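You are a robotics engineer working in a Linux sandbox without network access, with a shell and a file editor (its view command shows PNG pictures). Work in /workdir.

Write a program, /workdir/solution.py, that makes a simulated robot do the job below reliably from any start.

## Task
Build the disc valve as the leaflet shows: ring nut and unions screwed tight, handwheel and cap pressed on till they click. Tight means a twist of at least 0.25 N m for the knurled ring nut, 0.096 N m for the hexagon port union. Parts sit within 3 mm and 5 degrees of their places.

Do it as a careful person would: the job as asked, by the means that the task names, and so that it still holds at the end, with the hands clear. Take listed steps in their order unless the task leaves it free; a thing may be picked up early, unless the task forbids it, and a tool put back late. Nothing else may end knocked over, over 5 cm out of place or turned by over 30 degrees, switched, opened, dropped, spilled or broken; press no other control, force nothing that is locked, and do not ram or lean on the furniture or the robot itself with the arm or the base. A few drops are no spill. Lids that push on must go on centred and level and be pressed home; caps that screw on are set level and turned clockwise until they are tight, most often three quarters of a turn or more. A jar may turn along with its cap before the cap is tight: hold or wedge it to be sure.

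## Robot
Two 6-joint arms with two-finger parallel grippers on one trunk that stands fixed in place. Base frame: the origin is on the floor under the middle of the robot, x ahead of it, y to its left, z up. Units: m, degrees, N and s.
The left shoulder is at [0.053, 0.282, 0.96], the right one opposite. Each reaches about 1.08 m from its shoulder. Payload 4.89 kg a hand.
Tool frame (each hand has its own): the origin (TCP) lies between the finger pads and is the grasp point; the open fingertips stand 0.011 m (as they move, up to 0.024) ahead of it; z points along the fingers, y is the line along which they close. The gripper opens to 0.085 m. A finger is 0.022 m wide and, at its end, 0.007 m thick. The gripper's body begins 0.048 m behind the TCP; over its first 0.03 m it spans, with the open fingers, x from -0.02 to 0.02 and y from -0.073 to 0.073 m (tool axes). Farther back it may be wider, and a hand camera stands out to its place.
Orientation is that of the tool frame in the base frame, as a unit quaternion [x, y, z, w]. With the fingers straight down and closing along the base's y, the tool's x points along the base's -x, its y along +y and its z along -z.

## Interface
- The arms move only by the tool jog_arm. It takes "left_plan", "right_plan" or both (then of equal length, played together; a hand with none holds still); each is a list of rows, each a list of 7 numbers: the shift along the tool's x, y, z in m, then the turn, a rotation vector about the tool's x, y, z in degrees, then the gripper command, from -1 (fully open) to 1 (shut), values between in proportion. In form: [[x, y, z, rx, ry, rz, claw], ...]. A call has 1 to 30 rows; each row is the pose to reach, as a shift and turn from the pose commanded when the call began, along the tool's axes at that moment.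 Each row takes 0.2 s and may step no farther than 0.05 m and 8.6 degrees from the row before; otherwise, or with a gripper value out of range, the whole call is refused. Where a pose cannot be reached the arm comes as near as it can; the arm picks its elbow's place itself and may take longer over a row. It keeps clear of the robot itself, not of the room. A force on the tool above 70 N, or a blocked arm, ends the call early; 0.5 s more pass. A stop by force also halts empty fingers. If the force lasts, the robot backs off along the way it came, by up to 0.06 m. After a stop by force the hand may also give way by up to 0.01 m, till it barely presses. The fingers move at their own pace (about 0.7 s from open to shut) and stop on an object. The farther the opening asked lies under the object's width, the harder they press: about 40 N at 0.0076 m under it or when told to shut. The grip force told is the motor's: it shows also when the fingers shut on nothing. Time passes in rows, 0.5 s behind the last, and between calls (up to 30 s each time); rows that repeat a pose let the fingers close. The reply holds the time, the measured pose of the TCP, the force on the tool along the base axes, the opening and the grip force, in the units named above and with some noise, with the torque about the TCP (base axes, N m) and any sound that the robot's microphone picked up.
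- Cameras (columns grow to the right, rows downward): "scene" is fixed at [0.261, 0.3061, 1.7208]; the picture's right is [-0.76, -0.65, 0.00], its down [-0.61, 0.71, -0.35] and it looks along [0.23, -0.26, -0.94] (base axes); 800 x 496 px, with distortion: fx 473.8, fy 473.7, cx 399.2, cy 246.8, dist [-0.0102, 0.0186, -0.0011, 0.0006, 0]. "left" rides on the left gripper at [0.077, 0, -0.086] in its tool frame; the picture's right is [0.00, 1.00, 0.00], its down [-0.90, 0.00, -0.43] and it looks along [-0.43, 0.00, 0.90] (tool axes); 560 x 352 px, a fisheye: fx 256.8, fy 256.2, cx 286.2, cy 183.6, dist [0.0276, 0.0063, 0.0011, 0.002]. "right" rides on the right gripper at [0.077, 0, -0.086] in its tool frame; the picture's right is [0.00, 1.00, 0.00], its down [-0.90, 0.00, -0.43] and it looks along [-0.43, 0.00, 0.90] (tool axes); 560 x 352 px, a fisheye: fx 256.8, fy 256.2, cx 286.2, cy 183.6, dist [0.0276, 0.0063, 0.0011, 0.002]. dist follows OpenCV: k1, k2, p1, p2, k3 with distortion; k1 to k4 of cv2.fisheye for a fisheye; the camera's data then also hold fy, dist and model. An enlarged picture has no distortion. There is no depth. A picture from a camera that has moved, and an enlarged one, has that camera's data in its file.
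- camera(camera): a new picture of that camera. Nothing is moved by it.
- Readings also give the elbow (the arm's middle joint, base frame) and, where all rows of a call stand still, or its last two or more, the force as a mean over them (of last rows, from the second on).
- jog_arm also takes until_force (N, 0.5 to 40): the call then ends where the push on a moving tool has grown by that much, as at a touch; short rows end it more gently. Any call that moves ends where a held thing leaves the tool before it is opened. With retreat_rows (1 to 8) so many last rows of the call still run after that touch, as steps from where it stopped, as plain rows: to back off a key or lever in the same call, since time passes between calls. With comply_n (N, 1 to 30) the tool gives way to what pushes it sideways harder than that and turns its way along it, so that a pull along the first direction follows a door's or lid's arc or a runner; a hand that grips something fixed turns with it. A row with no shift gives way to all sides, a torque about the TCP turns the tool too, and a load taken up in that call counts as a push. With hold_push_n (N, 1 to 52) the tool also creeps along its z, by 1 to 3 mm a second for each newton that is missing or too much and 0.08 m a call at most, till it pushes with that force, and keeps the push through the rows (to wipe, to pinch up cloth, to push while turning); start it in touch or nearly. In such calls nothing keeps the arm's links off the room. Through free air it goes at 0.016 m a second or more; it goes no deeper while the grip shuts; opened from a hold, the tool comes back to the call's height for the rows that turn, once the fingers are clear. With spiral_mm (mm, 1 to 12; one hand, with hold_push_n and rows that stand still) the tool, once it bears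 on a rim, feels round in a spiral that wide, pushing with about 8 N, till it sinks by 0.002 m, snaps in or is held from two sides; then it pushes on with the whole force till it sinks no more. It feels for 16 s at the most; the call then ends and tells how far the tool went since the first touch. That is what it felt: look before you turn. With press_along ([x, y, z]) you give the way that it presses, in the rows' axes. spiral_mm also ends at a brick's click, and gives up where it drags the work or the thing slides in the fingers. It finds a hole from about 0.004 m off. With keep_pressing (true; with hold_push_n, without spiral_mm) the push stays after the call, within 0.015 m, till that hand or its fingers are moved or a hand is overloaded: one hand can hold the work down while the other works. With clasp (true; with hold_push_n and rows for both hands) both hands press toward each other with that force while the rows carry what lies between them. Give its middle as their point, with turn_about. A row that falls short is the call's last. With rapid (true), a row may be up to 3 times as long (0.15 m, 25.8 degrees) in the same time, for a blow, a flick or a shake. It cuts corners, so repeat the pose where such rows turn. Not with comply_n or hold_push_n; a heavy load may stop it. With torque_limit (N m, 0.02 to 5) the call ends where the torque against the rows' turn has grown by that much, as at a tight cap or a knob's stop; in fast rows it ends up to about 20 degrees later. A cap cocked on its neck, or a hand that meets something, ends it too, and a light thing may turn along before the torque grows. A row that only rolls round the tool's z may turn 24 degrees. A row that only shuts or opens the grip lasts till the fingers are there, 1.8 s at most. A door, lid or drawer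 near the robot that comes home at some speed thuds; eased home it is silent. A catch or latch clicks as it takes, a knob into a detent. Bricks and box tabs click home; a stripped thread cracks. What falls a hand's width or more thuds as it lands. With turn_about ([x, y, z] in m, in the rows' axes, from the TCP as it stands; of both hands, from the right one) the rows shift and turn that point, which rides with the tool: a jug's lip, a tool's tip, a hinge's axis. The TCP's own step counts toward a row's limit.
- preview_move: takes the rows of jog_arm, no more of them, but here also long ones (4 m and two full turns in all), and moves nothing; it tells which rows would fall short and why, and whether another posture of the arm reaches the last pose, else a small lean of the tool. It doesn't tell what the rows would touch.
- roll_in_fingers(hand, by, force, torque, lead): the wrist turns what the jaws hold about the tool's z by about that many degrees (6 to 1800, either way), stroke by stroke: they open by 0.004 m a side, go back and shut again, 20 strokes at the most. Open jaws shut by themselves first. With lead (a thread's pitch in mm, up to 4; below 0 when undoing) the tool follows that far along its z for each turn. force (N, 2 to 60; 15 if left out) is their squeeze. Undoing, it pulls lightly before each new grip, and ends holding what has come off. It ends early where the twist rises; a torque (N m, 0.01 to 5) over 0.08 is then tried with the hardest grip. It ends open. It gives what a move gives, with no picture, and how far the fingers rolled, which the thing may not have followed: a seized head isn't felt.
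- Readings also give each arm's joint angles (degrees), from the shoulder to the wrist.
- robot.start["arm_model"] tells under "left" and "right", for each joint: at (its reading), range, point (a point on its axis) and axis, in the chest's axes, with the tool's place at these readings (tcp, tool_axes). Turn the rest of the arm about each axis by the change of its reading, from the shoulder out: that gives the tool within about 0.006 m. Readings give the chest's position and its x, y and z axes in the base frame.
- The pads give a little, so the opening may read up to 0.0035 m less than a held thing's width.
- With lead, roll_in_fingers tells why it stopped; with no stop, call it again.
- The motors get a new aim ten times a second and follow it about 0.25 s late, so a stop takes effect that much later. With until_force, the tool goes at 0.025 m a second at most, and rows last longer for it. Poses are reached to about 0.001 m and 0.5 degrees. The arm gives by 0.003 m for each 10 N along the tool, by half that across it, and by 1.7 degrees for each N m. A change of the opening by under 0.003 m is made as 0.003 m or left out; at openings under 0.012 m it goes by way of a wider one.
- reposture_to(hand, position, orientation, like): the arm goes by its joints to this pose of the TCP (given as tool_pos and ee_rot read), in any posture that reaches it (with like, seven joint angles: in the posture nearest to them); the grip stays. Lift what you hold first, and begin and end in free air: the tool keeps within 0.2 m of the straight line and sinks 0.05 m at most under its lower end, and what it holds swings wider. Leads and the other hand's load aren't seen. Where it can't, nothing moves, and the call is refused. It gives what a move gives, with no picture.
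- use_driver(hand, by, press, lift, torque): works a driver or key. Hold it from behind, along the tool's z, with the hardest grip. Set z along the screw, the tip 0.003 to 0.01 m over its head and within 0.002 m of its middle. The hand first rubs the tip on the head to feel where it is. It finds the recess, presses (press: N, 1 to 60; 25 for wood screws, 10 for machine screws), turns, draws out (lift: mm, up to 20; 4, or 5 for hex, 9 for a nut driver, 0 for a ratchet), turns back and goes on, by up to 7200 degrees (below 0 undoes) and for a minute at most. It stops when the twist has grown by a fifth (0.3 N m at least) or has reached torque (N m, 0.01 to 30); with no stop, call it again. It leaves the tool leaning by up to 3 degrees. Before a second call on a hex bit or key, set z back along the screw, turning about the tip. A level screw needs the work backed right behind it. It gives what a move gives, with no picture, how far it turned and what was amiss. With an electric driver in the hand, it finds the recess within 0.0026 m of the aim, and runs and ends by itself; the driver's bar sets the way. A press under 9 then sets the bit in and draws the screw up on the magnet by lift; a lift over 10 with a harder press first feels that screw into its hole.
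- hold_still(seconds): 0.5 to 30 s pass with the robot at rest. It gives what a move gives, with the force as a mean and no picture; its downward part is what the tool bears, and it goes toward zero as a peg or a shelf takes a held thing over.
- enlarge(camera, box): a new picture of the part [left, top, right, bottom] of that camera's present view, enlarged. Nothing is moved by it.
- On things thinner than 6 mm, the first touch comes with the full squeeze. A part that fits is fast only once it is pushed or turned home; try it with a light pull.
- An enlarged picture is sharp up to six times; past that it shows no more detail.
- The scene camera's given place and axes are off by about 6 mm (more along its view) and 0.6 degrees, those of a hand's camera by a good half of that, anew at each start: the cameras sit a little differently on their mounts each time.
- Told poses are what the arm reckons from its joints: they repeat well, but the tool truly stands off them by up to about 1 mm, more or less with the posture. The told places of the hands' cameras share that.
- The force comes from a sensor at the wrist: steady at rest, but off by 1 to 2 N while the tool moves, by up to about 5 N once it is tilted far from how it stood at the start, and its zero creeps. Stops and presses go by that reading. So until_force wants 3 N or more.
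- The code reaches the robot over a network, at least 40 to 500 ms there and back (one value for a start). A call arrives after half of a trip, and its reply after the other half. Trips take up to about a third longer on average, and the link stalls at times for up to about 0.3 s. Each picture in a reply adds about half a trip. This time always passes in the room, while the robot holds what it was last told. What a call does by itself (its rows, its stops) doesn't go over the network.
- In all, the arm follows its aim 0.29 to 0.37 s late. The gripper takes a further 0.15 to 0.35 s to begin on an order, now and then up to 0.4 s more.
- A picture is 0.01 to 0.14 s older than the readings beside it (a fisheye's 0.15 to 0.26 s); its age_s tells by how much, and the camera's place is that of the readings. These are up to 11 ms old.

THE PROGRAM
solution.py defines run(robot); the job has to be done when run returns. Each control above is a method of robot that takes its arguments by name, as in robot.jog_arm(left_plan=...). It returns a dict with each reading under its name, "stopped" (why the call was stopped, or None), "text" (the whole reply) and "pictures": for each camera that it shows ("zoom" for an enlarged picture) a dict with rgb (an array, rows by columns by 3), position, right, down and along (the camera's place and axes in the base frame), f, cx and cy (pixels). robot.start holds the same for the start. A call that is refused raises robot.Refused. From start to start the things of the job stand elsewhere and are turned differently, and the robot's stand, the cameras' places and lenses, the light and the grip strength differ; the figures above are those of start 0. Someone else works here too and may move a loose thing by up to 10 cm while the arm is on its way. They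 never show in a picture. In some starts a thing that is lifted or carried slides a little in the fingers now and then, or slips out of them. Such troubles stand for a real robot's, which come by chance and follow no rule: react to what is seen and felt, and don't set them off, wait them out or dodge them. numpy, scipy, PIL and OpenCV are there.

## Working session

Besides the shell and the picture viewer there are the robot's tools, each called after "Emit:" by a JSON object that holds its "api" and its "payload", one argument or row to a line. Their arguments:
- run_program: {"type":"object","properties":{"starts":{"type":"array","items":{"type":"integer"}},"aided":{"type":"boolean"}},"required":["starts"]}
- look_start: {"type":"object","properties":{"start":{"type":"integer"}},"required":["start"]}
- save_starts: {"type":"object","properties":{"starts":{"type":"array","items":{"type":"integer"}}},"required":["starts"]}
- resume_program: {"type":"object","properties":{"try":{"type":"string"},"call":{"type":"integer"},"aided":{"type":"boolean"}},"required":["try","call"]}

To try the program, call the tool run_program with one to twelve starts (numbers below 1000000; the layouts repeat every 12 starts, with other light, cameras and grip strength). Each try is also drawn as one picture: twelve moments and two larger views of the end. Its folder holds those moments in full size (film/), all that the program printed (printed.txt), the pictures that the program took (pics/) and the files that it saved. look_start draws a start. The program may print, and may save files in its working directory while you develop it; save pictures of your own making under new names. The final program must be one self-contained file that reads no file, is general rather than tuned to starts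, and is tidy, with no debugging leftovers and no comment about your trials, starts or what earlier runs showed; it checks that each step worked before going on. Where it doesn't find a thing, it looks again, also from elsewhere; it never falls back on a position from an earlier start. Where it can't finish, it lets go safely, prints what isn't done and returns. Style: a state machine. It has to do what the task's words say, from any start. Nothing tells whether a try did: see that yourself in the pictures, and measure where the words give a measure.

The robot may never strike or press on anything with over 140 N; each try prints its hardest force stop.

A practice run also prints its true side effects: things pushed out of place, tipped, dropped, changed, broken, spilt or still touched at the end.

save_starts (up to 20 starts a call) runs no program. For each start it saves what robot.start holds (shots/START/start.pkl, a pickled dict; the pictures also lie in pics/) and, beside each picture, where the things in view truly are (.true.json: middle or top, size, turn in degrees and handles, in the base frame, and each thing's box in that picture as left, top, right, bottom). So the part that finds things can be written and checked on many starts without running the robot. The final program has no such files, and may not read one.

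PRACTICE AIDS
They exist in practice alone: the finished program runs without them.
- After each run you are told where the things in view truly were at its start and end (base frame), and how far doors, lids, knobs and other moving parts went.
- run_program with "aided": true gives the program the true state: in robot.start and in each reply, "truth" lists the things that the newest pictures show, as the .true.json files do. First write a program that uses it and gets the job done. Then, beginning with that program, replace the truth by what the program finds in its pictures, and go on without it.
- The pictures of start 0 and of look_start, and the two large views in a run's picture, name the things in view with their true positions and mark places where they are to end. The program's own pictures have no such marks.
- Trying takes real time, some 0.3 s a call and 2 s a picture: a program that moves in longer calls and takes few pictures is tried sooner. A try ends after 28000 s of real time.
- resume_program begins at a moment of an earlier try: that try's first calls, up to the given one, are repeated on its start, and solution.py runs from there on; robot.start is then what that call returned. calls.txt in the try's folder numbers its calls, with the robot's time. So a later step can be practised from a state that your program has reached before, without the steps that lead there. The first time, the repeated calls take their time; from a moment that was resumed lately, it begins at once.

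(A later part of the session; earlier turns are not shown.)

```bash
cd /workdir && cat src/d_vision.py
```

```text
# ---------------------------------------------------------------- pictures and edge fitting

def in_sight(points, eye, solids):
    """Which points have none of the solids between them and the eye."""
    free = np.ones(len(points), bool)
    if not len(points):
        return free
    middle = points.mean(0)
    spread = np.linalg.norm(points - middle, axis=1).max()
    steps = np.geomspace(1.5 * MM, max(norm(eye - middle) - 0.04, 0.02), 28)
    sight = points[:, None] + unit(eye - points)[:, None] * steps[:, None]
    for shape, pose in solids:
        near = np.linalg.norm(sight.mean(0) - pose @ shape.middle, axis=1) < shape.size + spread
        if near.any():
            free[free] = shape.distance(pose.inv @ sight[free][:, near]).min(1) > -0.3 * MM
    return free


class View:
    """An undistorted picture with its camera's pose, and the things known to stand in it."""

    DIRECTIONS = 12

    def __init__(self, rgb, f, centre, camera, blockers=()):
        self.rgb = np.asarray(rgb, np.float32)
        self.f, self.centre = f, np.asarray(centre, float)
        self.camera, self.blockers = camera, list(blockers)
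        tone, light = cv2.GaussianBlur(self.rgb, (0, 0), 0.9), cv2.GaussianBlur(self.rgb, (0, 0), 6) + 24
        self.slopes = [cv2.Sobel(tone, cv2.CV_32F, *d, ksize=3, scale=1 / 8) / light for d in ((1, 0), (0, 1))]
        self.grain = float(np.median(np.linalg.norm(self.slopes[0][::3, ::3], axis=2)))
        self.shown = cv2.erode(np.uint8(self.rgb.max(2) > 0), np.ones((5, 5)), borderValue=0) > 0
        self.smaller = None

    def coarse(self, point, pixel_size):
        """This view, halved as often as keeps its pixels at that point under the given size."""
        if 2 * self.pixel_size(point) > pixel_size or min(self.rgb.shape[:2]) < 60:
            return self
        if self.smaller is None:
            rows, columns = (n // 2 for n in self.rgb.shape[:2])
            rgb = self.rgb[:2 * rows, :2 * columns].reshape(rows, 2, columns, 2, 3).mean((1, 3))
            self.smaller = View(rgb, self.f / 2, (self.centre - 0.5) / 2, self.camera)
        self.smaller.camera, self.smaller.blockers = self.camera, self.blockers
        return self.smaller.coarse(point, pixel_size)

    def project(self, points):
        local = self.camera.inv @ points
        return self.f * local[..., :2] / np.maximum(local[..., 2:], 1e-3) + self.centre

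    def cells(self, pixels):
        """The rows and columns of these pixels, kept within the picture."""
        return tuple(np.clip(np.round(pixels[..., 1 - k]), 0, self.shown.shape[k] - 1).astype(np.int32)
                     for k in (0, 1))

    def shows(self, point):
        return self.shown[self.cells(self.project(point))] and in_sight(point[None], self.camera.p, self.blockers)[0]

    def pixel_size(self, point):
        return max((self.camera.inv @ point)[2], 0.03) / self.f

    def visible_edges(self, shape, pose, others, most=400):
        """The shape's edge points that this view shows, and their normals in the picture.

        Of points that fall together in the picture, only the nearest counts.
        """
        eye, size = pose.inv @ self.camera.p, self.pixel_size(pose.p)
        local, tangents = shape.edges(eye)
        pixels = self.project(pose @ local)
        along = self.project(pose @ (local + 1e-4 * tangents)) - pixels
        order = np.argsort(np.linalg.norm(local - eye, axis=1))
        order = order[np.linalg.norm(along[order], axis=1) > 0.3e-4 / size]
        tiles = np.round(pixels[order] / max(1.5, 0.7 * MM / size)) @ [1, 1e4]
        kept = np.sort(order[np.unique(tiles, return_index=True)[1]])
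        kept = kept[np.linspace(0, len(kept) - 1, min(most, len(kept))).astype(int)]
        steps = np.geomspace(0.5 * MM, 2 * shape.size, 26)
        sight = local[kept, None] + unit(eye - local[kept])[:, None] * steps[:, None]
        kept = kept[shape.distance(sight).min(1) > -0.1 * MM]
        if others is not None:
            kept = kept[self.shown[self.cells(pixels[kept])]]
            kept = kept[in_sight(pose @ local[kept], self.camera.p, [*self.blockers, *others])]
        return pose @ local[kept], unit(along[kept, ::-1] * [1, -1])

    def strength(self, slope):
        return slope ** 2 / (slope ** 2 + (5 * self.grain + 0.006) ** 2)

    def edge_maps(self):
        """For each direction of the normal, how much more an edge shows than round about."""
        gx, gy = self.slopes
        xx, xy, yy = (gx * gx).sum(2), (gx * gy).sum(2), (gy * gy).sum(2)
        maps = []
        for k in range(self.DIRECTIONS):
            nx, ny, _ = level(180 * k / self.DIRECTIONS).tolist()
            across = np.maximum(xx * nx * nx + 2 * xy * nx * ny + yy * ny * ny, 0)
            aside, across = xx + yy - across, np.sqrt(across)
            weight = self.strength(across) * np.exp(-aside / (0.35 * across + self.grain) ** 2)
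            maps.append((weight - 0.6 * cv2.GaussianBlur(weight, (0, 0), 4)) * self.shown)
        return np.float32(maps)

    def votes(self, maps, shape, pose, shifts):
        """How well the shape's edges lie on the maps when it is shifted in y (rows) and x (columns).

        The view has to look straight down.
        """
        points, normals = self.visible_edges(shape, pose, None, 140)
        moves = (self.f / (self.camera.p[2] - points[:, 2]))[:, None, None] * shifts[:, None] * [1, -1]
        rows, columns = self.cells(self.project(points)[:, None] + moves)
        layers = np.round(np.arctan2(*normals.T[::-1]) / np.pi * self.DIRECTIONS).astype(np.int32) % self.DIRECTIONS
        rows = (layers[:, None] * maps.shape[1] + rows) * maps.shape[2]
        return maps.take(rows[:, :, None] + columns[:, None, :]).sum(0) / (len(points) + 3)

    def cover(self, shape, pose):
        """The mask of the pixels within the shape's outline."""
        hull = cv2.convexHull(np.round(self.project(pose @ shape.skin)).astype(np.int32))
        return cv2.fillConvexPoly(np.zeros(self.shown.shape, np.uint8), hull, 1) > 0

    def tracing(self, shape, pose):
        """The mask of the pixels near the shape's edges."""
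        marks = np.ones(self.shown.shape, np.uint8)
        marks[self.cells(self.project(self.visible_edges(shape, pose, None, 2000)[0]))] = 0
        return cv2.distanceTransform(marks, cv2.DIST_L2, 3) * self.pixel_size(pose.p) < 2.8 * MM

    def match(self, points, normals, blur):
        """How far (pixels) each edge point should move along its normal, and how sure that is."""
        reach = math.ceil(2.5 * blur) + 1
        offsets = np.arange(-reach, reach + 1, dtype=np.float32)
        grid = (self.project(points)[:, None] + normals[:, None] * offsets[:, None]).astype(np.float32)
        gx, gy = (cv2.remap(s, grid, None, cv2.INTER_LINEAR) for s in self.slopes)
        nx, ny = normals.T[:, :, None, None]
        across = np.linalg.norm(gx * nx + gy * ny, axis=2)
        aside = np.linalg.norm(gy * nx - gx * ny, axis=2)[:, 1:-1]
        before, here, after = across[:, :-2], across[:, 1:-1], across[:, 2:]
        peak = (here > before) & (here >= after)
        offsets = offsets[1:-1] + peak * 0.5 * (before - after) / np.minimum(before - 2 * here + after, -1e-9)
        weight = peak * self.strength(here) * np.exp(-(aside / (0.35 * here + self.grain)) ** 2
                                                     - 0.5 * (offsets / blur) ** 2)
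        return (weight ** 2 * offsets).sum(1) / ((weight ** 2).sum(1) + 1e-12), weight.max(1)


def to_pixels(picture, rays):
    """Where a picture shows these directions of its camera's frame."""
    if picture.get("model") == "fisheye":
        off = np.arctan2(np.hypot(rays[..., 0], rays[..., 1]), rays[..., 2])
        bent = off * (1 + sum(k * off ** (2 * n + 2) for n, k in enumerate(picture["dist"])))
        flat = bent[..., None] * unit(rays[..., :2])
    else:
        flat = rays[..., :2] / np.maximum(rays[..., 2:], 1e-3)
    return flat * [picture["f"], picture.get("fy", picture["f"])] + [picture["cx"], picture["cy"]]


def overhead(pictures, camera, target, reach, pixel_size):
    """Joins pictures from one camera pose into a view straight down on the square round the target."""
    down, count = Pose(np.diag([1.0, -1.0, -1.0]), camera.p), round(2 * reach / pixel_size)
    offset = down.inv @ target
    f, centre = offset[2] / pixel_size, count / 2 - offset[:2] / pixel_size
    grid = np.stack(np.meshgrid(np.arange(count), np.arange(count)), -1) - centre
    rays = np.dstack([grid, np.full((count, count), f)]) @ (down.R.T @ camera.R)
    rgb = np.zeros((count, count, 3), np.float32)
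    for picture in pictures:
        pixels = to_pixels(picture, rays).astype(np.float32)
        tile = cv2.remap(np.float32(picture["rgb"]) + 1, pixels, None, cv2.INTER_LINEAR)
        inset = np.minimum(pixels, np.array(picture["rgb"].shape[1::-1]) - 1 - pixels).min(2)
        both = (inset > 0) & (rgb[..., 1] > 0)
        if both.sum() > 1000:
            tile *= np.median(rgb[both][::7] / tile[both][::7], axis=0)
        share = np.where(both, np.minimum(inset / 25, 1), inset > 0)[..., None]
        rgb += share * (tile - rgb)
    return View(rgb, f, centre, down)


def stances(shape, tilts, heights):
    """Poses of the shape with its middle over the origin and its lowest point at one of the heights."""
    step = min(15.0, math.degrees(5 * MM / shape.size))
    poses = []
    for tilt in tilts:
        sine = math.sin(math.radians(tilt))
        yaws = np.linspace(0, 360, max(1, math.ceil(360 * sine / step - 0.01)), endpoint=False)
        spins = np.arange(0, shape.period, shape.yaw_step) if shape.period else [0]
        for yaw, spin in itertools.product(yaws, spins):
            R = turn(UP, yaw) @ turn([0, 1, 0], tilt) @ turn(UP, spin)
            x, y, _ = R @ shape.middle
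            poses += [Pose(R, [-x, -y, height - (shape.skin @ R[2]).min()]) for height in heights]
    return poses


def busy_spots(views, maps, size, ground, reach, count):
    """The places at which the views' maps hold edges of many directions within a ball of this size."""
    step = 2 * MM
    line = np.arange(-reach, reach, step)
    places = ground + np.stack(np.meshgrid(line, line, [14 * MM]), -1)[:, :, 0]
    total, witnesses = np.zeros(places.shape[:2]), np.zeros(places.shape[:2])
    for view, layers in zip(views, maps):
        layers = np.array([cv2.GaussianBlur(np.maximum(layer, 0), (0, 0), 0.5 * size / view.pixel_size(ground))
                           for layer in layers])
        aligned = np.tensordot(np.exp(2j * np.pi * np.arange(len(layers)) / len(layers)), layers, 1)
        cells = view.cells(view.project(places))
        total += (layers.sum(0) - np.abs(aligned))[cells] * view.shown[cells]
        witnesses += view.shown[cells]
    total /= np.maximum(witnesses, 1)
    peaks = (total == ndimage.maximum_filter(total, round(2 * size / step))) & (total > 0.1 * total.max())
    return places[peaks][np.argsort(-total[peaks])[:count]] - 14 * MM * UP


def scan(shape, poses, views, maps, spot, reach, step):
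    """Each pose's best placing within reach of the spot, with its votes: the best first."""
    shifts = np.arange(-reach, reach + step / 2, step)
    found = []
    for pose in poses:
        votes = sum(view.votes(layers, shape, pose.shifted(spot), shifts) for view, layers in zip(views, maps))
        row, column = np.unravel_index(votes.argmax(), votes.shape)
        found.append((votes[row, column], pose.shifted(spot + [shifts[column], shifts[row], 0])))
    return sorted(found, key=lambda pair: -pair[0])


def distinct(found, count):
    """The first few poses of a scan that differ in their axes."""
    best = []
    for _, pose in found:
        if len(best) < count and all(angle(other.z, pose.z) > 25 for other in best):
            best.append(pose)
    return best


def refine(shape, pose, views, blurs, slack, others=()):
    """Fits the shape's edges to the views, from coarse to fine; gives the pose and a score (0 to 1).

    blurs (mm) tell how far edges are sought in each round. slack holds the spread that is expected
    round the prior pose: in mm along the three axes, then in degrees about them.
    """
    prior = pose
    stiffness = np.diag(1 / (np.array(slack) * ([MM] * 3 + [math.radians(1)] * 3)) ** 2)
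    for blur in blurs:
        sights = [view.coarse(pose @ shape.middle, blur * MM / 1.2) for view in views]
        sights = [(view, *view.visible_edges(shape, pose, others)) for view in sights]
        sights = [(view, pose.inv @ points, normals) for view, points, normals in sights if len(points) > 10]
        if not sights:
            return pose, 0.0
        for _ in range(3):
            middle = pose @ shape.middle
            drift = np.concatenate([middle - prior @ shape.middle,
                                    Rotation.from_matrix(pose.R @ prior.R.T).as_rotvec()])
            matrix, vector, weights = stiffness.copy(), -stiffness @ drift, []
            for view, local, normals in sights:
                points, size = pose @ local, view.pixel_size(middle)
                width = max(1.2, blur * MM / size)
                pull, weight = view.match(points, normals, width)
                seen = view.camera.inv @ points
                slope = np.column_stack([normals, -np.sum(normals * seen[:, :2], 1) / seen[:, 2]])
                slope = (view.f * slope / seen[:, 2:]) @ view.camera.R.T
                rows = np.hstack([slope, np.cross(points - middle, slope)])
                trust = weight * 40 / len(points) / max(0.5 * width, 0.1 * MM / size) ** 2
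                matrix += rows.T @ (rows * trust[:, None])
                vector += rows.T @ (pull * trust)
                weights.append(weight)
            step = np.linalg.solve(matrix, vector)
            pose = pose.turned(Rotation.from_rotvec(step[3:]).as_matrix(), middle).shifted(step[:3])
    weights = np.concatenate(weights)
    thirds = np.clip(np.concatenate([local[:, 2] for _, local, _ in sights]) * 3 // shape.height, 0, 2)
    means = [(weights[thirds == k].sum() + 8 * weights.mean()) / ((thirds == k).sum() + 8) for k in range(3)]
    return pose, float(0.7 * weights.mean() + 0.3 * min(means))


def solve_mount(mount, sightings, marks):
    """The camera's pose on the hand, from (tool pose, pose in the camera) pairs of one thing."""
    thing = sightings[0][0] @ mount @ sightings[0][1]

    def misses(x):
        there = thing.nudged(x[6:]) @ marks
        gaps = [((tool @ mount.nudged(x[:6]) @ seen) @ marks - there).ravel() for tool, seen in sightings]
        return np.concatenate(gaps + [0.05 * x[:3], 0.03 * x[3:6]]) / MM

    answer = optimize.least_squares(misses, np.zeros(12), loss="soft_l1", f_scale=0.3, x_scale=MM)
    return mount.nudged(answer.x[:6]), thing.nudged(answer.x[6:]), float(np.sqrt(np.mean(answer.fun ** 2)))
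```

```bash
cd /workdir && cat src/e_parts.py src/f_hand.py
```

```text
# ---------------------------------------------------------------- the kit

@dataclasses.dataclass(frozen=True, eq=False)
class Kind:
    """A sort of thing on the bench. Lengths are in mm.

    tint tells from a pixel's lightness, warmth and greenness, each compared with the black kit
    boards, whether it may belong to such a thing. sure is the least score that counts as seen.
    """

    name: str
    shape: object
    tint: object = None
    sure: float = 0.4
    lying: float = 90.0  # the tilt at which it lies on its side
    steady: float = 24.0  # the tilt from which it safely drops onto its foot
    hold: tuple = ()  # its width where the fingers take it from above, and their tips' height on it
    bands: tuple = ()  # (width, from height, to height) where it can be pinched from the side
    entry: float = 0.0  # its foot's height above the bench where it meets the valve,
    let_go: float = 0.0  # where the fingers have to leave it,
    home: float = 0.0  # and where it belongs
    pitch: float = 0.0  # of its thread
    press: tuple = ()  # the opening of the fingers that push it home, and their force in N


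def white(light, warm, green):
    return (light > 0.5) & (abs(green) < 0.08)


def nickel(light, warm, green):
    return (abs(green) < 0.09) & ((light > 0.65) | (light + 3 * warm > 0.15))


LEAFLET = Kind("leaflet", Leaflet(), sure=0.33)
BODY = Kind("valve body", Body())
CASE = Kind("gauge case", Case(), sure=0.45)
LARGE_BOARD = Kind("large board", Slab(200, 138, 16, holes=((68, 38.3, 5.5),), rings=(
    (-68, 38.3, 20.5), (0, 38.3, 23), (68, 38.3, 20.5), (-66, -34.7, 29.6), (3, -34.7, 15.5), (69, -34.7, 24.5))))
SMALL_BOARD = Kind("small board", Slab(164, 60, 16, holes=((-56, 0, 7), (0, 0, 7), (56, 0, 10.5)),
                                       rings=((-56, 0, 12.5), (0, 0, 12.5), (56, 0, 14.5))))
RING_GAUGE = Kind("ring gauge", Turned([(10, 0), (24, 0), (24, 21), (23, 22), (10.6, 22), (10, 21.4)]), white)
PLUG_GAUGE = Kind("plug gauge", Turned([(0, 0), (10, 0), (10, 23), (8.5, 24), (8.5, 70), (10, 70), (10, 79),
                                        (9, 80), (0, 80)]), sure=0.33)
SEAT = Kind("seat", Turned([(6, 0), (17, 0), (18, 1), (18, 9), (17, 10), (6, 10), (5.2, 9.2), (5.2, 0.8)]),
            white, hold=(36, 4.5), bands=((36, 1, 9),), entry=38, let_go=34.3, home=16, press=(0, 8))
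SPINDLE = Kind("spindle", Turned([(0, 0), (4, 0), (5, 1), (5, 8), (17.4, 8), (18, 8.6), (18, 11.4), (17.4, 12),
                                  (6, 12), (6, 53.1), (5.1, 54), (4.5, 54), (4.5, 65), (3.5, 66), (0, 66)]),
               lambda light, warm, green: (light > 0.12) & (abs(green) < 0.08), sure=0.38, lying=106,
               steady=-1, hold=(12, 40), bands=((12, 34, 50),), entry=38, let_go=18, home=18, press=(0, 8))
BEARING = Kind("bearing", Turned([(7.2, 0), (12.6, 0), (13, 0.4), (13, 1.6), (12.6, 2), (8.5, 2), (8.5, 13.2),
                                  (7.7, 14), (6.7, 14), (6.2, 13.5), (6.2, 1)]),
               lambda light, warm, green: (warm > 0.12) & (abs(green) < 0.12), sure=0.35, lying=112,
               hold=(17, 4), bands=((17, 6, 13), (26, 0.4, 1.6)), entry=84, let_go=35, home=30)
BONNET = Kind("bonnet", Turned([(9.7, 0), (17, 0), (18, 1), (18, 5), (20.1, 5), (20.5, 5.4), (20.5, 8.6),
                                (20.1, 9), (12, 9), (12, 28.2), (11.2, 29), (6.75, 29), (6.25, 28.5), (6.25, 13),
                                (8.7, 13), (8.7, 1)]),
              lambda light, warm, green: (green > 0.07) & (warm > 0.05), lying=114,
              hold=(24, 12), bands=((24, 19, 28), (41, 5.4, 8.6)), entry=84, let_go=33, home=33, press=(15, 10))
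NUT = Kind("ring nut", Turned([(23.9, 0), (26.15, 0), (26.8, 0.8), (26.8, 13.4), (26.15, 14.2), (14.15, 14.2),
                               (13.35, 13.4), (13.35, 10), (23.1, 10), (23.1, 0.8)], smooth=(2, 3)),
           nickel, hold=(53.6, 3), bands=((53.6, 1, 13),), entry=84, let_go=37.5, home=33, pitch=1.5)
UNION = Kind("port union", Union(), nickel, sure=0.22,
             steady=0, hold=(12.6, 19), bands=((19.6, 7.7, 16.3),), entry=24, let_go=22.4, home=17, pitch=1.337)
HANDWHEEL = Kind("handwheel", Handwheel(), lambda light, warm, green: green < -0.17,
                 hold=(42.5, 6), bands=((43, 1, 18),), entry=84, let_go=73.2, home=72, press=(28, 33))
CAP = Kind("cap", Turned([(0, 0), (9.2, 0), (10, 0.8), (10, 5.8), (12, 5.8), (12, 13.9), (11, 15.1), (0, 15.1)]),
           white, hold=(24, 7), bands=((24, 6, 14),), entry=91, let_go=86.5, home=85, press=(6, 17))

BOARDS = (LARGE_BOARD, SMALL_BOARD)
SUPPORTS = (BODY, CASE, *BOARDS)
FIXTURES = (LEAFLET, *SUPPORTS)
SMALL_THINGS = (HANDWHEEL, BONNET, RING_GAUGE, NUT, SEAT, SPINDLE, BEARING, PLUG_GAUGE, CAP, UNION, UNION)
STEPS = ((SEAT, 0), (SPINDLE, 0), (BEARING, 0), (BONNET, 0), (NUT, 0),
         (UNION, -Body.PORT), (UNION, Body.PORT), (HANDWHEEL, 0), (CAP, 0))


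# ---------------------------------------------------------------- one arm with its gripper and camera

def camera_of(picture):
    axes = np.stack([picture["right"], picture["down"], picture["along"]], 1)
    return Pose(Rotation.from_matrix(axes).as_matrix(), picture["position"])


class Hand:
    """Turns poses into rows for one arm, and keeps its latest readings."""

    WIDEST = 0.085

    def __init__(self, robot, side):
        self.robot, self.side = robot, side
        self.linkage = Linkage(robot.start, side)
        self.clicks = 0
        self.note(robot.start)
        self.lens = robot.start["pictures"][side]
        self.told_mount = self.mount = self.pose.inv @ camera_of(self.lens)
        self.claw = -1.0
        self.load = self.held = None  # the shape in the fingers, and its pose in the tool frame

    def note(self, reply):
        side = self.side
        self.pose = Pose(Rotation.from_quat(reply[side + "_ee_rot"]).as_matrix(), reply[side + "_tool_pos"])
        self.opening = reply[side + "_opening"]
        self.force = np.array(reply.get(side + "_mean force", reply[side + "_contact_force"]))
        self.torque = np.array(reply[side + "_wrist_torque"])
        self.stopped = reply.get("stopped")
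        self.clicks += bool(re.search(r"heard:.*(snap|click)", reply.get("text", "")))

    @property
    def yaw(self):
        return heading(self.pose.R[:, 1]) - 90

    def play(self, poses, **options):
        """Runs through the poses, a row each; tells whether the arm got to the end unstopped."""
        base = self.pose
        for first in range(0, len(poses), 30):
            steps = [base.inv @ pose for pose in poses[first:first + 30]]
            rows = [[*step.p.tolist(), *Rotation.from_matrix(step.R).as_rotvec(degrees=True).tolist(), self.claw]
                    for step in steps]
            self.note(self.robot.jog_arm(**{self.side + "_plan": rows}, **options))
            base = base @ steps[-1]
            distance, degrees = base.gap(self.pose)
            if self.stopped or distance > 20 * MM or degrees > 10:
                return False
        return "hold_push_n" in options or (distance < 5 * MM and degrees < 3)

    def way_to(self, goal, step, start=None):
        """Poses straight to the goal, rolling the way that keeps the wrist within its range."""
        start = start or self.pose
        for laps in (0, 1, -1):
            poses = start.line_to(goal, step, 8.0, laps)
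            if np.abs(np.diff(self.linkage.solve([start] + poses)[0], axis=0)).max() < 45:
                return poses
        return None

    def glide(self, goal, step=0.02, rest=0, **options):
        poses = self.way_to(goal, step)
        return poses is not None and self.play(poses + [goal] * rest, **options)

    def rise(self, by):
        return self.glide(self.pose.shifted(by * UP), 10 * MM)

    def feel_towards(self, goal, force):
        """Creeps to the goal; tells whether it touched something on the way."""
        return not self.glide(goal, 3 * MM, until_force=force)

    def rolls(self, degrees, step):
        """Poses that roll the tool clockwise about its own axis."""
        count = max(1, math.ceil(abs(degrees) / step))
        return [self.pose @ Pose(turn(UP, degrees * (k + 1) / count)) for k in range(count)]

    def grip(self, opening):
        claw = float(np.clip(1 - 2 * opening / self.WIDEST, -1, 1))
        if abs(claw - self.claw) > 1e-3:
            self.claw = claw
            self.play([self.pose])

    def let_go(self, opening):
        self.grip(opening)
        self.load = self.held = None

    def rest(self, seconds=0.5):
        self.note(self.robot.hold_still(seconds=seconds))

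    def snap(self, point, radius):
        """An enlarged picture of the ball round the point."""
        frame, camera = np.array(self.lens["rgb"].shape[1::-1]), self.pose @ self.mount
        half = self.lens["f"] * math.atan(radius / norm(point - camera.p))
        half = int(np.clip(half, frame[0] / 14, frame[1] / 2))
        middle = np.clip(np.round(to_pixels(self.lens, camera.inv @ point)), half, frame - half).astype(int)
        box = [*(middle - half).tolist(), *(middle + half).tolist()]
        picture = self.robot.enlarge(camera=self.side, box=box)["pictures"]["zoom"]
        self.pose = Pose(camera_of(picture).R @ self.told_mount.R.T, self.pose.p)
        return picture

    def blockers(self):
        load = [(self.load, self.pose @ self.held)] if self.load else []
        return [(gripper(self.opening), self.pose), *load]

    def view(self, point, radius):
        picture = self.snap(point, radius)
        return View(picture["rgb"], picture["f"], (picture["cx"], picture["cy"]), self.pose @ self.mount,
                    self.blockers())

    def map_view(self, point, reach, pixel_size):
        """A view straight down on the square round the point; a fine one is made of four pictures."""
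        if 2 * reach / pixel_size < 600:
            pictures = [self.snap(point, reach)]
        else:
            pictures = [self.snap(point + 0.62 * reach * level(self.yaw + 45 + 90 * k), 0.53 * reach)
                        for k in range(4)]
        view = overhead(pictures, self.pose @ self.mount, point, reach, pixel_size)
        view.blockers = self.blockers()
        return view

    def viewpoint(self, point, yaw, lean, distance):
        """The tool pose that has the point in the middle of the picture."""
        camera = Pose(tool_axes(yaw, lean)) @ self.mount
        return Pose(tool_axes(yaw, lean), point - distance * camera.z - camera.p)

    def lookout(self, point, yaw, aside=0.0):
        """The tool pose from which the camera overlooks the bench round the point."""
        eye = point + 0.54 * UP + 0.03 * level(yaw) + aside * level(yaw + 90)
        return Pose(tool_axes(yaw, -10), eye - tool_axes(yaw, -10) @ self.mount.p)

    def yaw_for_wrist(self, point, degrees):
        """The yaw at which the upright tool has its wrist that far clockwise of the middle of its range."""
        yaws = np.arange(0, 360, 2.0)
        wrist = self.linkage.solve([Pose(tool_axes(yaw), point) for yaw in yaws])[0][:, 5]
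        return yaws[np.abs(self.linkage.roll_sign * (wrist - self.linkage.limits[5].mean()) - degrees).argmin()]

    def park(self):
        """Goes up and then aside, next to its own shoulder."""
        shoulder = self.linkage.points[0]
        out = np.sign(shoulder[1])
        goal = Pose(tool_axes(30 * out), shoulder + [0.25, 0.17 * out, 0.19])
        return self.glide(self.pose.at_height(max(goal.p[2], self.pose.p[2])), 0.04) and self.glide(goal, 0.045)
```

```bash
cd /workdir && cat src/g_bench.py src/h_plan.py
```

```text
# ---------------------------------------------------------------- what stands on the bench

class Thing:
    """One thing of a kind. Its pose is None while it is lost or held."""

    def __init__(self, kind):
        self.kind, self.shape = kind, kind.shape
        self.pose, self.score = None, 0.0

    @property
    def middle(self):
        return self.pose @ self.shape.middle


class Bench:
    """The things that the camera has found, and the search for them."""

    ANY_TILT = np.linspace(0, 180, 13)

    def __init__(self, body):
        self.loose = [Thing(kind) for kind in FIXTURES + SMALL_THINGS]
        self.body = self.loose[FIXTURES.index(BODY)]
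        self.body.pose = body
        self.top = body.p[2]
        self.fitted = []
        self.decoys = []
        self.footholds = [body.p[:2]]  # places that are known to be over the bench top

    def riders(self, body, *but):
        """The shape and pose of the parts on the valve, with the body at this pose."""
        return [(t.shape, body @ t.pose) for t in self.fitted if body and t not in but]

    def solids(self, *but):
        """The shape and pose of everything that is known."""
        return [(t.shape, t.pose) for t in self.loose if t.pose and t not in but] + self.riders(self.body.pose, *but)

    def room(self, points, solids, most=20 * MM, floor=True):
        """How far each point is from the solids and the bench top, up to the most."""
        room = np.minimum(points[..., 2] - self.top, most) if floor else np.full(points.shape[:-1], most)
        flat = points.reshape(-1, 3)
        low, high = flat.min(0, initial=9), flat.max(0, initial=-9)
        for shape, pose in solids:
            middle = pose @ shape.middle
            if norm(middle - np.clip(middle, low, high)) < shape.size + most:
                beyond = np.linalg.norm(points - middle, axis=-1) - shape.size
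                near = beyond < most
                room[near] = np.minimum(room[near], np.maximum(shape.distance(pose.inv @ points[near]), beyond[near]))
        return room

    def tints(self, view):
        """Lightness, warmth and greenness of each pixel; None where no board shows to compare with."""
        boards = [view.cover(t.shape, t.pose) for t in self.loose if t.pose and t.kind in BOARDS]
        black = np.any(boards, axis=0) & view.shown
        if black.sum() < 3000:
            return None
        tones = np.log(cv2.medianBlur(np.uint8(np.minimum(view.rgb / 2, 255)), 7) + np.float32(2))
        red, green, blue = np.moveaxis(tones, 2, 0)
        tints = [(red + green + blue) / 3, red - blue, green - (red + blue) / 2]
        return [tint - np.median(tint[black]) for tint in tints]

    def take_stock(self, views, centre, reach, kinds, wanted=(), supports=BOARDS):
        """Follows the known things of these kinds and seeks the lost ones, the wanted in any pose."""
        ground = np.array([*centre[:2], self.top])
        tints = [self.tints(view) for view in views]
        for thing in self.loose:
            if thing.kind in kinds and thing.pose and any(view.shows(thing.middle) for view in views):
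                guess, thing.pose = thing.pose, None
                self.adopt([self.fit(thing.kind, guess, views, tints)])
        for sought, tilts in ((set(kinds) - {UNION}, [0]), (set(wanted) - {UNION}, self.ANY_TILT),
                              (set(kinds) & {UNION}, [90]), (set(wanted) & {UNION}, self.ANY_TILT)):
            lost = dict.fromkeys(thing.kind for thing in self.loose if thing.kind in sought and not thing.pose)
            self.adopt([self.fit(kind, guess, views, tints) for kind in lost
                        for guess in self.guesses(kind, tilts, views, tints, ground, reach, supports)])

    def guesses(self, kind, tilts, views, tints, ground, reach, supports):
        """Poses at which the views show edges like those of this kind that nothing known explains."""
        shape, large = kind.shape, kind in FIXTURES
        step = 3 * MM if large else 1.3 * MM
        below = [thing for thing in self.loose if thing.pose and thing.kind in supports and not large]
        known = self.solids(*below) + [(shape, pose) for other, pose in self.decoys if other is kind]
        coarse, maps = [view.coarse(ground, step) for view in views], []
        for view, small, tint in zip(views, coarse, tints):
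            gate = kind.tint(*tint) & view.shown if kind.tint and tint else view.shown
            gate = cv2.dilate(np.uint8(gate), np.ones((11, 11)))
            gate = cv2.resize(gate, small.shown.shape[::-1], interpolation=cv2.INTER_NEAREST) > 0
            for other, pose in known:
                gate &= ~small.cover(other, pose) & ~small.tracing(other, pose)
            maps.append(small.edge_maps * gate)
        poses = stances(shape, tilts, [0] if large else [0, 8 * MM, 16 * MM])
        if max(tilts) > 0:
            unexplained = [layers * ~np.any([view.tracing(t.shape, t.pose) for t in below], axis=0)
                           for view, layers in zip(coarse, maps)]
            return [pose for spot in busy_spots(coarse, unexplained, min(shape.size, 25 * MM), ground, reach, 4)
                    for pose in distinct(scan(shape, poses, coarse, maps, spot, shape.size, step), 6)]
        count = 1 if large else math.ceil(reach / 0.06)
        middles = ((np.arange(count) + 0.5) * 2 / count - 1) * reach
        found = [pair for x, y in itertools.product(middles, middles)
                 for pair in scan(shape, poses, coarse, maps, ground + [x, y, 0], reach / count, step)[:3]]
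        return [pose for _, pose in sorted(found, key=lambda pair: -pair[0])[:10]]

    def fit(self, kind, guess, views, tints):
        """The guess refined, and a score for how well edges and tint agree with the kind."""
        slack, others = [3, 3, 6, 6, 6, 10], self.solids() + self.riders(kind is BODY and guess)
        if kind in FIXTURES:
            guess, slack = Pose(turn(UP, heading(guess.R[:, 0])), guess.p).at_height(self.top), [5, 5, 0.1, 0.02, 0.02, 3]
        pose, score = refine(kind.shape, guess, views, [2.5, 1.5, 1, 0.6], slack, others)
        shares = [kind.tint(*(t[mask] for t in tint)).mean() for view, tint in zip(views, tints)
                  if kind.tint and tint and (mask := view.cover(kind.shape, pose) & view.shown).any()]
        return score * min(1, max(shares, default=1) / 0.4), kind, pose

    def adopt(self, fits):
        """Gives lost things the fits that rest on something without sinking into it, the best first."""
        for score, kind, pose in sorted(fits, key=lambda fit: -fit[0]):
            thing = next((t for t in self.loose if t.kind is kind and not t.pose), None)
            if thing and score > kind.sure and (kind in FIXTURES or self.rests(kind.shape, pose)):
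                thing.pose, thing.score = pose, score
                if kind in SUPPORTS:
                    self.footholds += list((pose @ kind.shape.skin)[::8, :2])
                elif kind is not LEAFLET and score > 0.4:
                    self.footholds.append(thing.middle[:2])

    def rests(self, shape, pose):
        middle = pose @ shape.middle
        crowded = any(norm(t.middle - middle) < 0.5 * (t.shape.size + shape.size)
                      for t in self.loose if t.pose and t.kind not in FIXTURES)
        return not crowded and abs(self.room(pose @ shape.skin, self.solids()).min()) < 6 * MM

    def close_fit(self, thing, views, reach):
        """The pose and score of the thing in close views, within reach of where it was thought to be."""
        shape, others = thing.shape, self.solids(thing)
        attempt = lambda guess: refine(shape, guess, views, [1.5, 1, 0.6, 0.4, 0.25], [3, 3, 3, 8, 8, 8], others)
        fits = [attempt(thing.pose)]
        if fits[0][1] < 0.55 or angle(fits[0][0].z, UP) > 8:
            ground = np.array([*thing.middle[:2], self.top])
            foot = max((thing.pose @ shape.skin)[:, 2].min() - self.top, 0)
            poses = stances(shape, self.ANY_TILT, [0] if foot < 4 * MM else [0, foot])
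            coarse = [view.coarse(ground, 1 * MM) for view in views]
            found = scan(shape, poses, coarse, [view.edge_maps for view in coarse], ground, reach, 1 * MM)
            fits += [attempt(guess) for guess in distinct(found, 10)]
        best = max(fits, key=lambda fit: fit[1])[0]
        if thing.kind is UNION:
            end_over_end = Pose(turn([1, 0, 0], 180), 24 * MM * UP)
            fits += [attempt(best @ end_over_end), attempt(best)]
        self.log = fits
        return max(fits, key=lambda fit: fit[1])


# ---------------------------------------------------------------- planning grasps and moves

@dataclasses.dataclass
class Grasp:
    """A tool pose at which the fingers shut on that width, and how the hand gets there."""

    tool: Pose
    width: float
    opening: float = 0.0
    hover: Pose = None


def fan(step):
    """Angles round the circle, the smallest first."""
    return sorted(np.arange(-180, 180, step), key=abs)


class Planner:
    """Finds poses and routes that the arm reaches and that keep clear of all known things."""

    HOVER = 36 * MM
    STEEPEST = 57

    def __init__(self, hand, idle, bench):
        self.hand, self.bench = hand, bench
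        _, _, centres, radii = idle.linkage.solve([idle.pose])
        stand = Pose(None, [idle.linkage.points[0][0], 0, 0])
        self.robot = [(Balls(centres[0], radii), Pose()), (gripper(idle.opening), idle.pose),
                      (Slab(230, 1100, (idle.linkage.points[0][2] - 0.15) / MM), stand)]

    def reaches(self, tools, solids):
        """Which of the poses the arm gets to with its links in free air."""
        _, margin, centres, radii = self.hand.linkage.solve(tools)
        room = self.bench.room(centres[:, 8:], solids + self.robot, 0.09) - radii[8:]
        return (margin > 4) & (room.min(1) > 10 * MM)

    def room(self, tool, opening, solids):
        """The least room that the gripper has at this pose."""
        model = gripper(opening)
        return (self.bench.room(tool @ model.skin, solids + self.robot) - model.margins).min()

    def is_free(self, tools, solids, margin):
        """Whether the hand as it is, with its load, has that much room at all these poses."""
        hand = self.hand
        return self.reaches(tools, solids).all() and all(
            self.room(tool, hand.opening, solids) > margin
            and (not hand.load or self.bench.room((tool @ hand.held) @ hand.load.skin, solids).min() > margin)
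            for tool in tools)

    def route(self, goal):
        """Rows to the goal: straight if that is free, else up, across and down, as low as may be."""
        hand, start, solids = self.hand, self.hand.pose, self.bench.solids()
        step = 22 * MM if hand.load else 35 * MM
        lowest = self.bench.top + (70 * MM if norm((goal.p - start.p)[:2]) > 40 * MM else 0)
        highest = max(start.p[2], goal.p[2], lowest)
        legs = [(start, goal)] if min(start.p[2], goal.p[2]) > lowest else []
        legs += [(start.at_height(highest + rise), goal.at_height(highest + rise))
                 for rise in (0, 0.015, 0.03, 0.05, 0.08, 0.12, 0.18, 0.26)]
        for first, last in legs:
            samples = hand.way_to(last, 12 * MM, first)
            if samples and self.is_free([first] + samples, solids, 10 * MM):
                up = start.line_to(first, 15 * MM, 8) + [first] if start.gap(first)[0] > MM else []
                down = [last] + last.line_to(goal, 15 * MM, 8) if last.gap(goal)[0] > MM else []
                return up + hand.way_to(last, step, first) + down + [goal] * 2
        raise Trouble("there is no free way for the hand")

    def viewpoint(self, point, lean, distance, yaw, *but):
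        """A free pose with a clear sight of the point, as like the one asked for as may be."""
        hand, solids = self.hand, self.bench.solids()
        marks = point + np.array([15 * MM * UP + 12 * MM * level(90 * k) for k in range(4)])
        for farther, share, change in itertools.product((0, 0.04, 0.1), (1, 0.5), fan(30)):
            tool = hand.viewpoint(point, yaw + change, share * lean, distance + farther)
            if (self.is_free([tool], solids, 14 * MM)
                    and in_sight(marks, (tool @ hand.mount).p, self.bench.solids(*but)).all()):
                return tool
        raise Trouble("there is no place to look from")

    def approach(self, grasp, thing, pose):
        """Completes the grasp with an opening and a hover pose, or gives None if it cannot be made."""
        others, itself, tool = self.bench.solids(thing), [(thing.shape, pose)], grasp.tool
        shut = gripper(grasp.width + 1 * MM)
        if (self.room(tool, grasp.width, others) < 0.6 * MM
                or thing.shape.distance((pose.inv @ tool) @ shut.skin).min() < -0.5 * MM):
            return None
        for play, back in itertools.product((14, 10, 7, 5), (UP, -tool.z)):
            opening = grasp.width + play * MM
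            way = [tool.shifted(share * self.HOVER * back) for share in (0, 0.15, 0.35, 0.6, 1)]
            if (all(self.room(at, opening, others + itself) > 0.8 * MM for at in way)
                    and self.reaches(way + [tool.shifted(0.08 * UP)], others).all()):
                return Grasp(tool, grasp.width, opening, way[-1])
        return None

    def grasp_from_above(self, thing, pose):
        """The roomiest grasp along the thing's axis: the one by which it is fitted."""
        if angle(pose.z, UP) > 50:
            return None
        width, tips = (size * MM for size in thing.kind.hold)
        first = heading(pose.R[:, 0]) + 15
        yaws = sorted(first + np.arange(0, 360, 30 if thing.kind is HANDWHEEL else 15),
                      key=lambda yaw: abs(wrap(yaw - self.hand.yaw)))
        found = []
        for yaw in yaws:
            tool = Pose(turn_onto(UP, pose.z) @ tool_axes(yaw), pose @ ((tips + tip_reach(width)) * UP))
            if grasp := self.approach(Grasp(tool, width), thing, pose):
                spare = self.room(tool, grasp.opening + 4 * MM, self.bench.solids(thing))
                found.append((min(spare, 2 * MM) + grasp.opening - width, grasp))
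                if found[-1][0] > 15.5 * MM:
                    break
        return max(found, key=lambda pair: pair[0], default=(0, None))[1]

    def pinches(self, thing, pose):
        """Grasps across the thing or from end to end, each with how well the pads bear on it (mm)."""
        spread, frames = np.linspace(-1, 1, 5)[:, None], []
        for yaw in np.arange(0, 360, 45) if abs(pose.z[2]) > 0.94 else heading(pose.z) + np.array([0, 180]):
            for lean in range(-55, 56, 5):
                R = tool_axes(yaw, lean)
                R = turn_onto(R[:, 1], R[:, 1] - pose.z * (pose.z @ R[:, 1])) @ R
                frames += [(R, width, (low + high) / 2, spread * (high - low) / 2 * pose.z @ R)
                           for width, low, high in thing.kind.bands]
        for along in (pose.z, -pose.z) if abs(pose.z[2]) < 0.5 else ():
            R, height = tool_axes(heading(along) - 90), thing.shape.height / MM
            frames.append((turn_onto(R[:, 1], along) @ R, height, height / 2, spread * [5, 0, 0]))
        for R, width, height, line in frames:
            for aside, depth in itertools.product(np.arange(-12, 13, 1.5), (1, 2, 3, 4, 5.5, 7, 10)):
                inset = np.minimum(depth - line[:, 2], 11 - np.abs(aside + line[:, 0]))
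                place = np.array([aside * MM, 0, tip_reach(width * MM) - depth * MM])
                yield (np.clip(inset, 0, 6).mean(),
                       Grasp(Pose(R, pose @ (height * MM * UP) - R @ place), width * MM))

    def turnings(self, thing, pose, tilts):
        """Grasps that can bring the thing to one of the tilts on level ground, the surest first.

        With each comes the thing's orientation there.
        """
        found, known = [], {}
        foot = (pose @ thing.shape.skin)[:, 2].min()
        for bearing, grasp in self.pinches(thing, pose):
            R, key = grasp.tool.R, (grasp.tool.R.tobytes(), grasp.width)
            if key not in known:
                known[key] = self.droop(R, grasp.width), []
                for tilt, sign in itertools.product(tilts, (1, -1)):
                    swing = turn_onto(pose.z, turn(R[:, 1] * [1, 1, 0], sign * tilt) @ UP)
                    if angle(swing @ R[:, 2], -UP) < self.STEEPEST and (tilt or sign > 0):
                        low = (thing.shape.skin @ (swing @ pose.R)[2]).min() + self.droop(swing @ R, grasp.width)
                        known[key][1].append((tilt, swing, low))
            droop, swings = known[key]
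            for tilt, swing, low in swings:
                spare = min(grasp.tool.p[2] - droop - max(self.bench.top, foot - 16 * MM),
                            swing[2] @ (grasp.tool.p - pose.p) - low)
                if bearing > 1.0 and spare > 0.9 * MM:
                    steep = max(angle(R[:, 2], -UP), angle(swing @ R[:, 2], -UP))
                    merit = bearing + min(spare / MM, 2) / 2 - 0.03 * steep - 0.08 * abs(tilt - tilts[0])
                    found.append((merit, grasp, swing @ pose.R))
        return [entry[1:] for entry in sorted(found, key=lambda entry: -entry[0])]

    @staticmethod
    def droop(R, opening):
        """How far the gripper reaches below its TCP."""
        return (gripper(opening).margins - gripper(opening).skin @ R[2]).max()

    def open_spots(self, thing, near):
        """Level places with room round them, the best for a thing that is now near that point first."""
        bench, size = self.bench, thing.shape.size
        line = np.arange(-0.26, 0.26, 8 * MM)
        grid = np.stack(np.meshgrid(line, line, [0]), -1).reshape(-1, 3) + [*bench.body.pose.p[:2], bench.top]
        outline = cv2.convexHull(np.float32(bench.footholds))
        inland = np.array([cv2.pointPolygonTest(outline, point[:2].tolist(), True) for point in grid]) > 15 * MM
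        grounds = [(grid[inland], None)]
        for board in (t for t in bench.loose if t.pose and t.kind in BOARDS):
            points = grid + board.shape.height * UP
            sunk = board.pose.inv @ (points - 8 * MM * UP)
            ring = [0 * UP] + [0.6 * size * level(45 * k) for k in range(8)]
            grounds.append((points[np.all([board.shape.distance(sunk + out) < -4 * MM for out in ring], 0)], board))
        rated = []
        for points, board in grounds:
            room = bench.room(points + 8 * MM * UP, bench.solids(thing, board), 0.06, floor=False)
            merit = np.minimum(room, size + 30 * MM) - 0.12 * np.linalg.norm(points - near, axis=1)
            rated += zip(merit[room > size + 6 * MM], points[room > size + 6 * MM])
        spots = []
        for _, point in sorted(rated, key=lambda pair: -pair[0]):
            if len(spots) < 14 and all(norm(point - other) > 30 * MM for other in spots):
                spots.append(point)
        return spots

    def settings(self, thing, R, held, width, spots):
        """Poses on the spots, turned from R about the vertical, at which the hand can leave the thing."""
        others, shape = self.bench.solids(thing), thing.shape
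        for spot in spots:
            x, y, _ = R @ shape.middle
            first = Pose(R, spot - [x, y, (shape.skin @ R[2]).min()])
            poses = [first.turned(turn(UP, change), spot) for change in fan(20)]
            tools = [pose @ held.inv for pose in poses]
            able = self.reaches(tools, others) & self.reaches([tool.shifted(0.08 * UP) for tool in tools], others)
            for pose, tool in itertools.compress(zip(poses, tools), able):
                if (self.room(tool, width + 12 * MM, others) > 0.5 * MM
                        and self.room(tool.shifted(3 * MM * UP), width + 18 * MM, others) > 3 * MM):
                    yield pose

    def able_turnings(self, thing, pose, tilts, most):
        """Those turnings whose grasps can be made, at most two for each orientation of the tool."""
        made = collections.Counter()
        for grasp, R in self.turnings(thing, pose, tilts):
            key = grasp.tool.R.tobytes()
            if made.total() < most and made[key] < 2:
                if grasp := self.approach(grasp, thing, pose):
                    made[key] += 1
                    yield grasp, R

    def righting(self, thing, pose, most=8):
        """A grasp, and the pose to set the thing down in so that it ends upright; or None."""
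        tilts = [tilt for tilt in (0, 12, 24) if tilt <= thing.kind.steady]
        spots = self.open_spots(thing, pose.p)
        for grasp, R in self.able_turnings(thing, pose, tilts, most):
            settings = self.settings(thing, R, grasp.tool.inv @ pose, grasp.width, spots)
            for rest in itertools.islice(settings, 20):
                stood = Pose(None, [*rest.p[:2], (rest @ thing.shape.skin)[:, 2].min()])
                if self.grasp_from_above(thing, stood):
                    return grasp, rest
        return None

    def fitting(self, kind, site, held, width, yaw):
        """The tool pose, near that yaw, that has the held thing upright at the site; or None."""
        solids = self.bench.solids()
        for change in fan(15):
            R = turn_onto(tool_axes(yaw + change) @ held.z, UP) @ tool_axes(yaw + change)
            tool = Pose(R, site - R @ held.p)
            way = [tool.shifted(height * MM * UP) for height in (kind.let_go, kind.entry + 12)]
            if self.reaches(way, solids).all() and self.room(way[0], width + 5 * MM, solids) > -1.5 * MM:
                return tool
        return None

    def plan(self, thing, site):
        """The next grasp on the thing, and where to set it down; None there means: fit it."""
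        pose, kind = thing.pose, thing.kind
        if grasp := self.grasp_from_above(thing, pose):
            return grasp, None
        if kind.steady < 0:
            for grasp, _ in self.able_turnings(thing, pose, [0], 8):
                if self.fitting(kind, site, grasp.tool.inv @ pose, grasp.width, self.hand.yaw):
                    return grasp, None
        elif plan := self.righting(thing, pose):
            return plan
        spots, fallback = self.open_spots(thing, pose.p), None
        for grasp, R in self.able_turnings(thing, pose, [kind.lying], 3):
            for spot in spots[:6]:
                settings = self.settings(thing, R, grasp.tool.inv @ pose, grasp.width, [spot])
                for rest in itertools.islice(settings, 0, None, 3):
                    fallback = fallback or (grasp, rest)
                    if kind.steady < 0 or self.righting(thing, rest, 2):
                        return grasp, rest
        require(fallback, f"the {kind.name} cannot be grasped where it lies")
        return fallback
```

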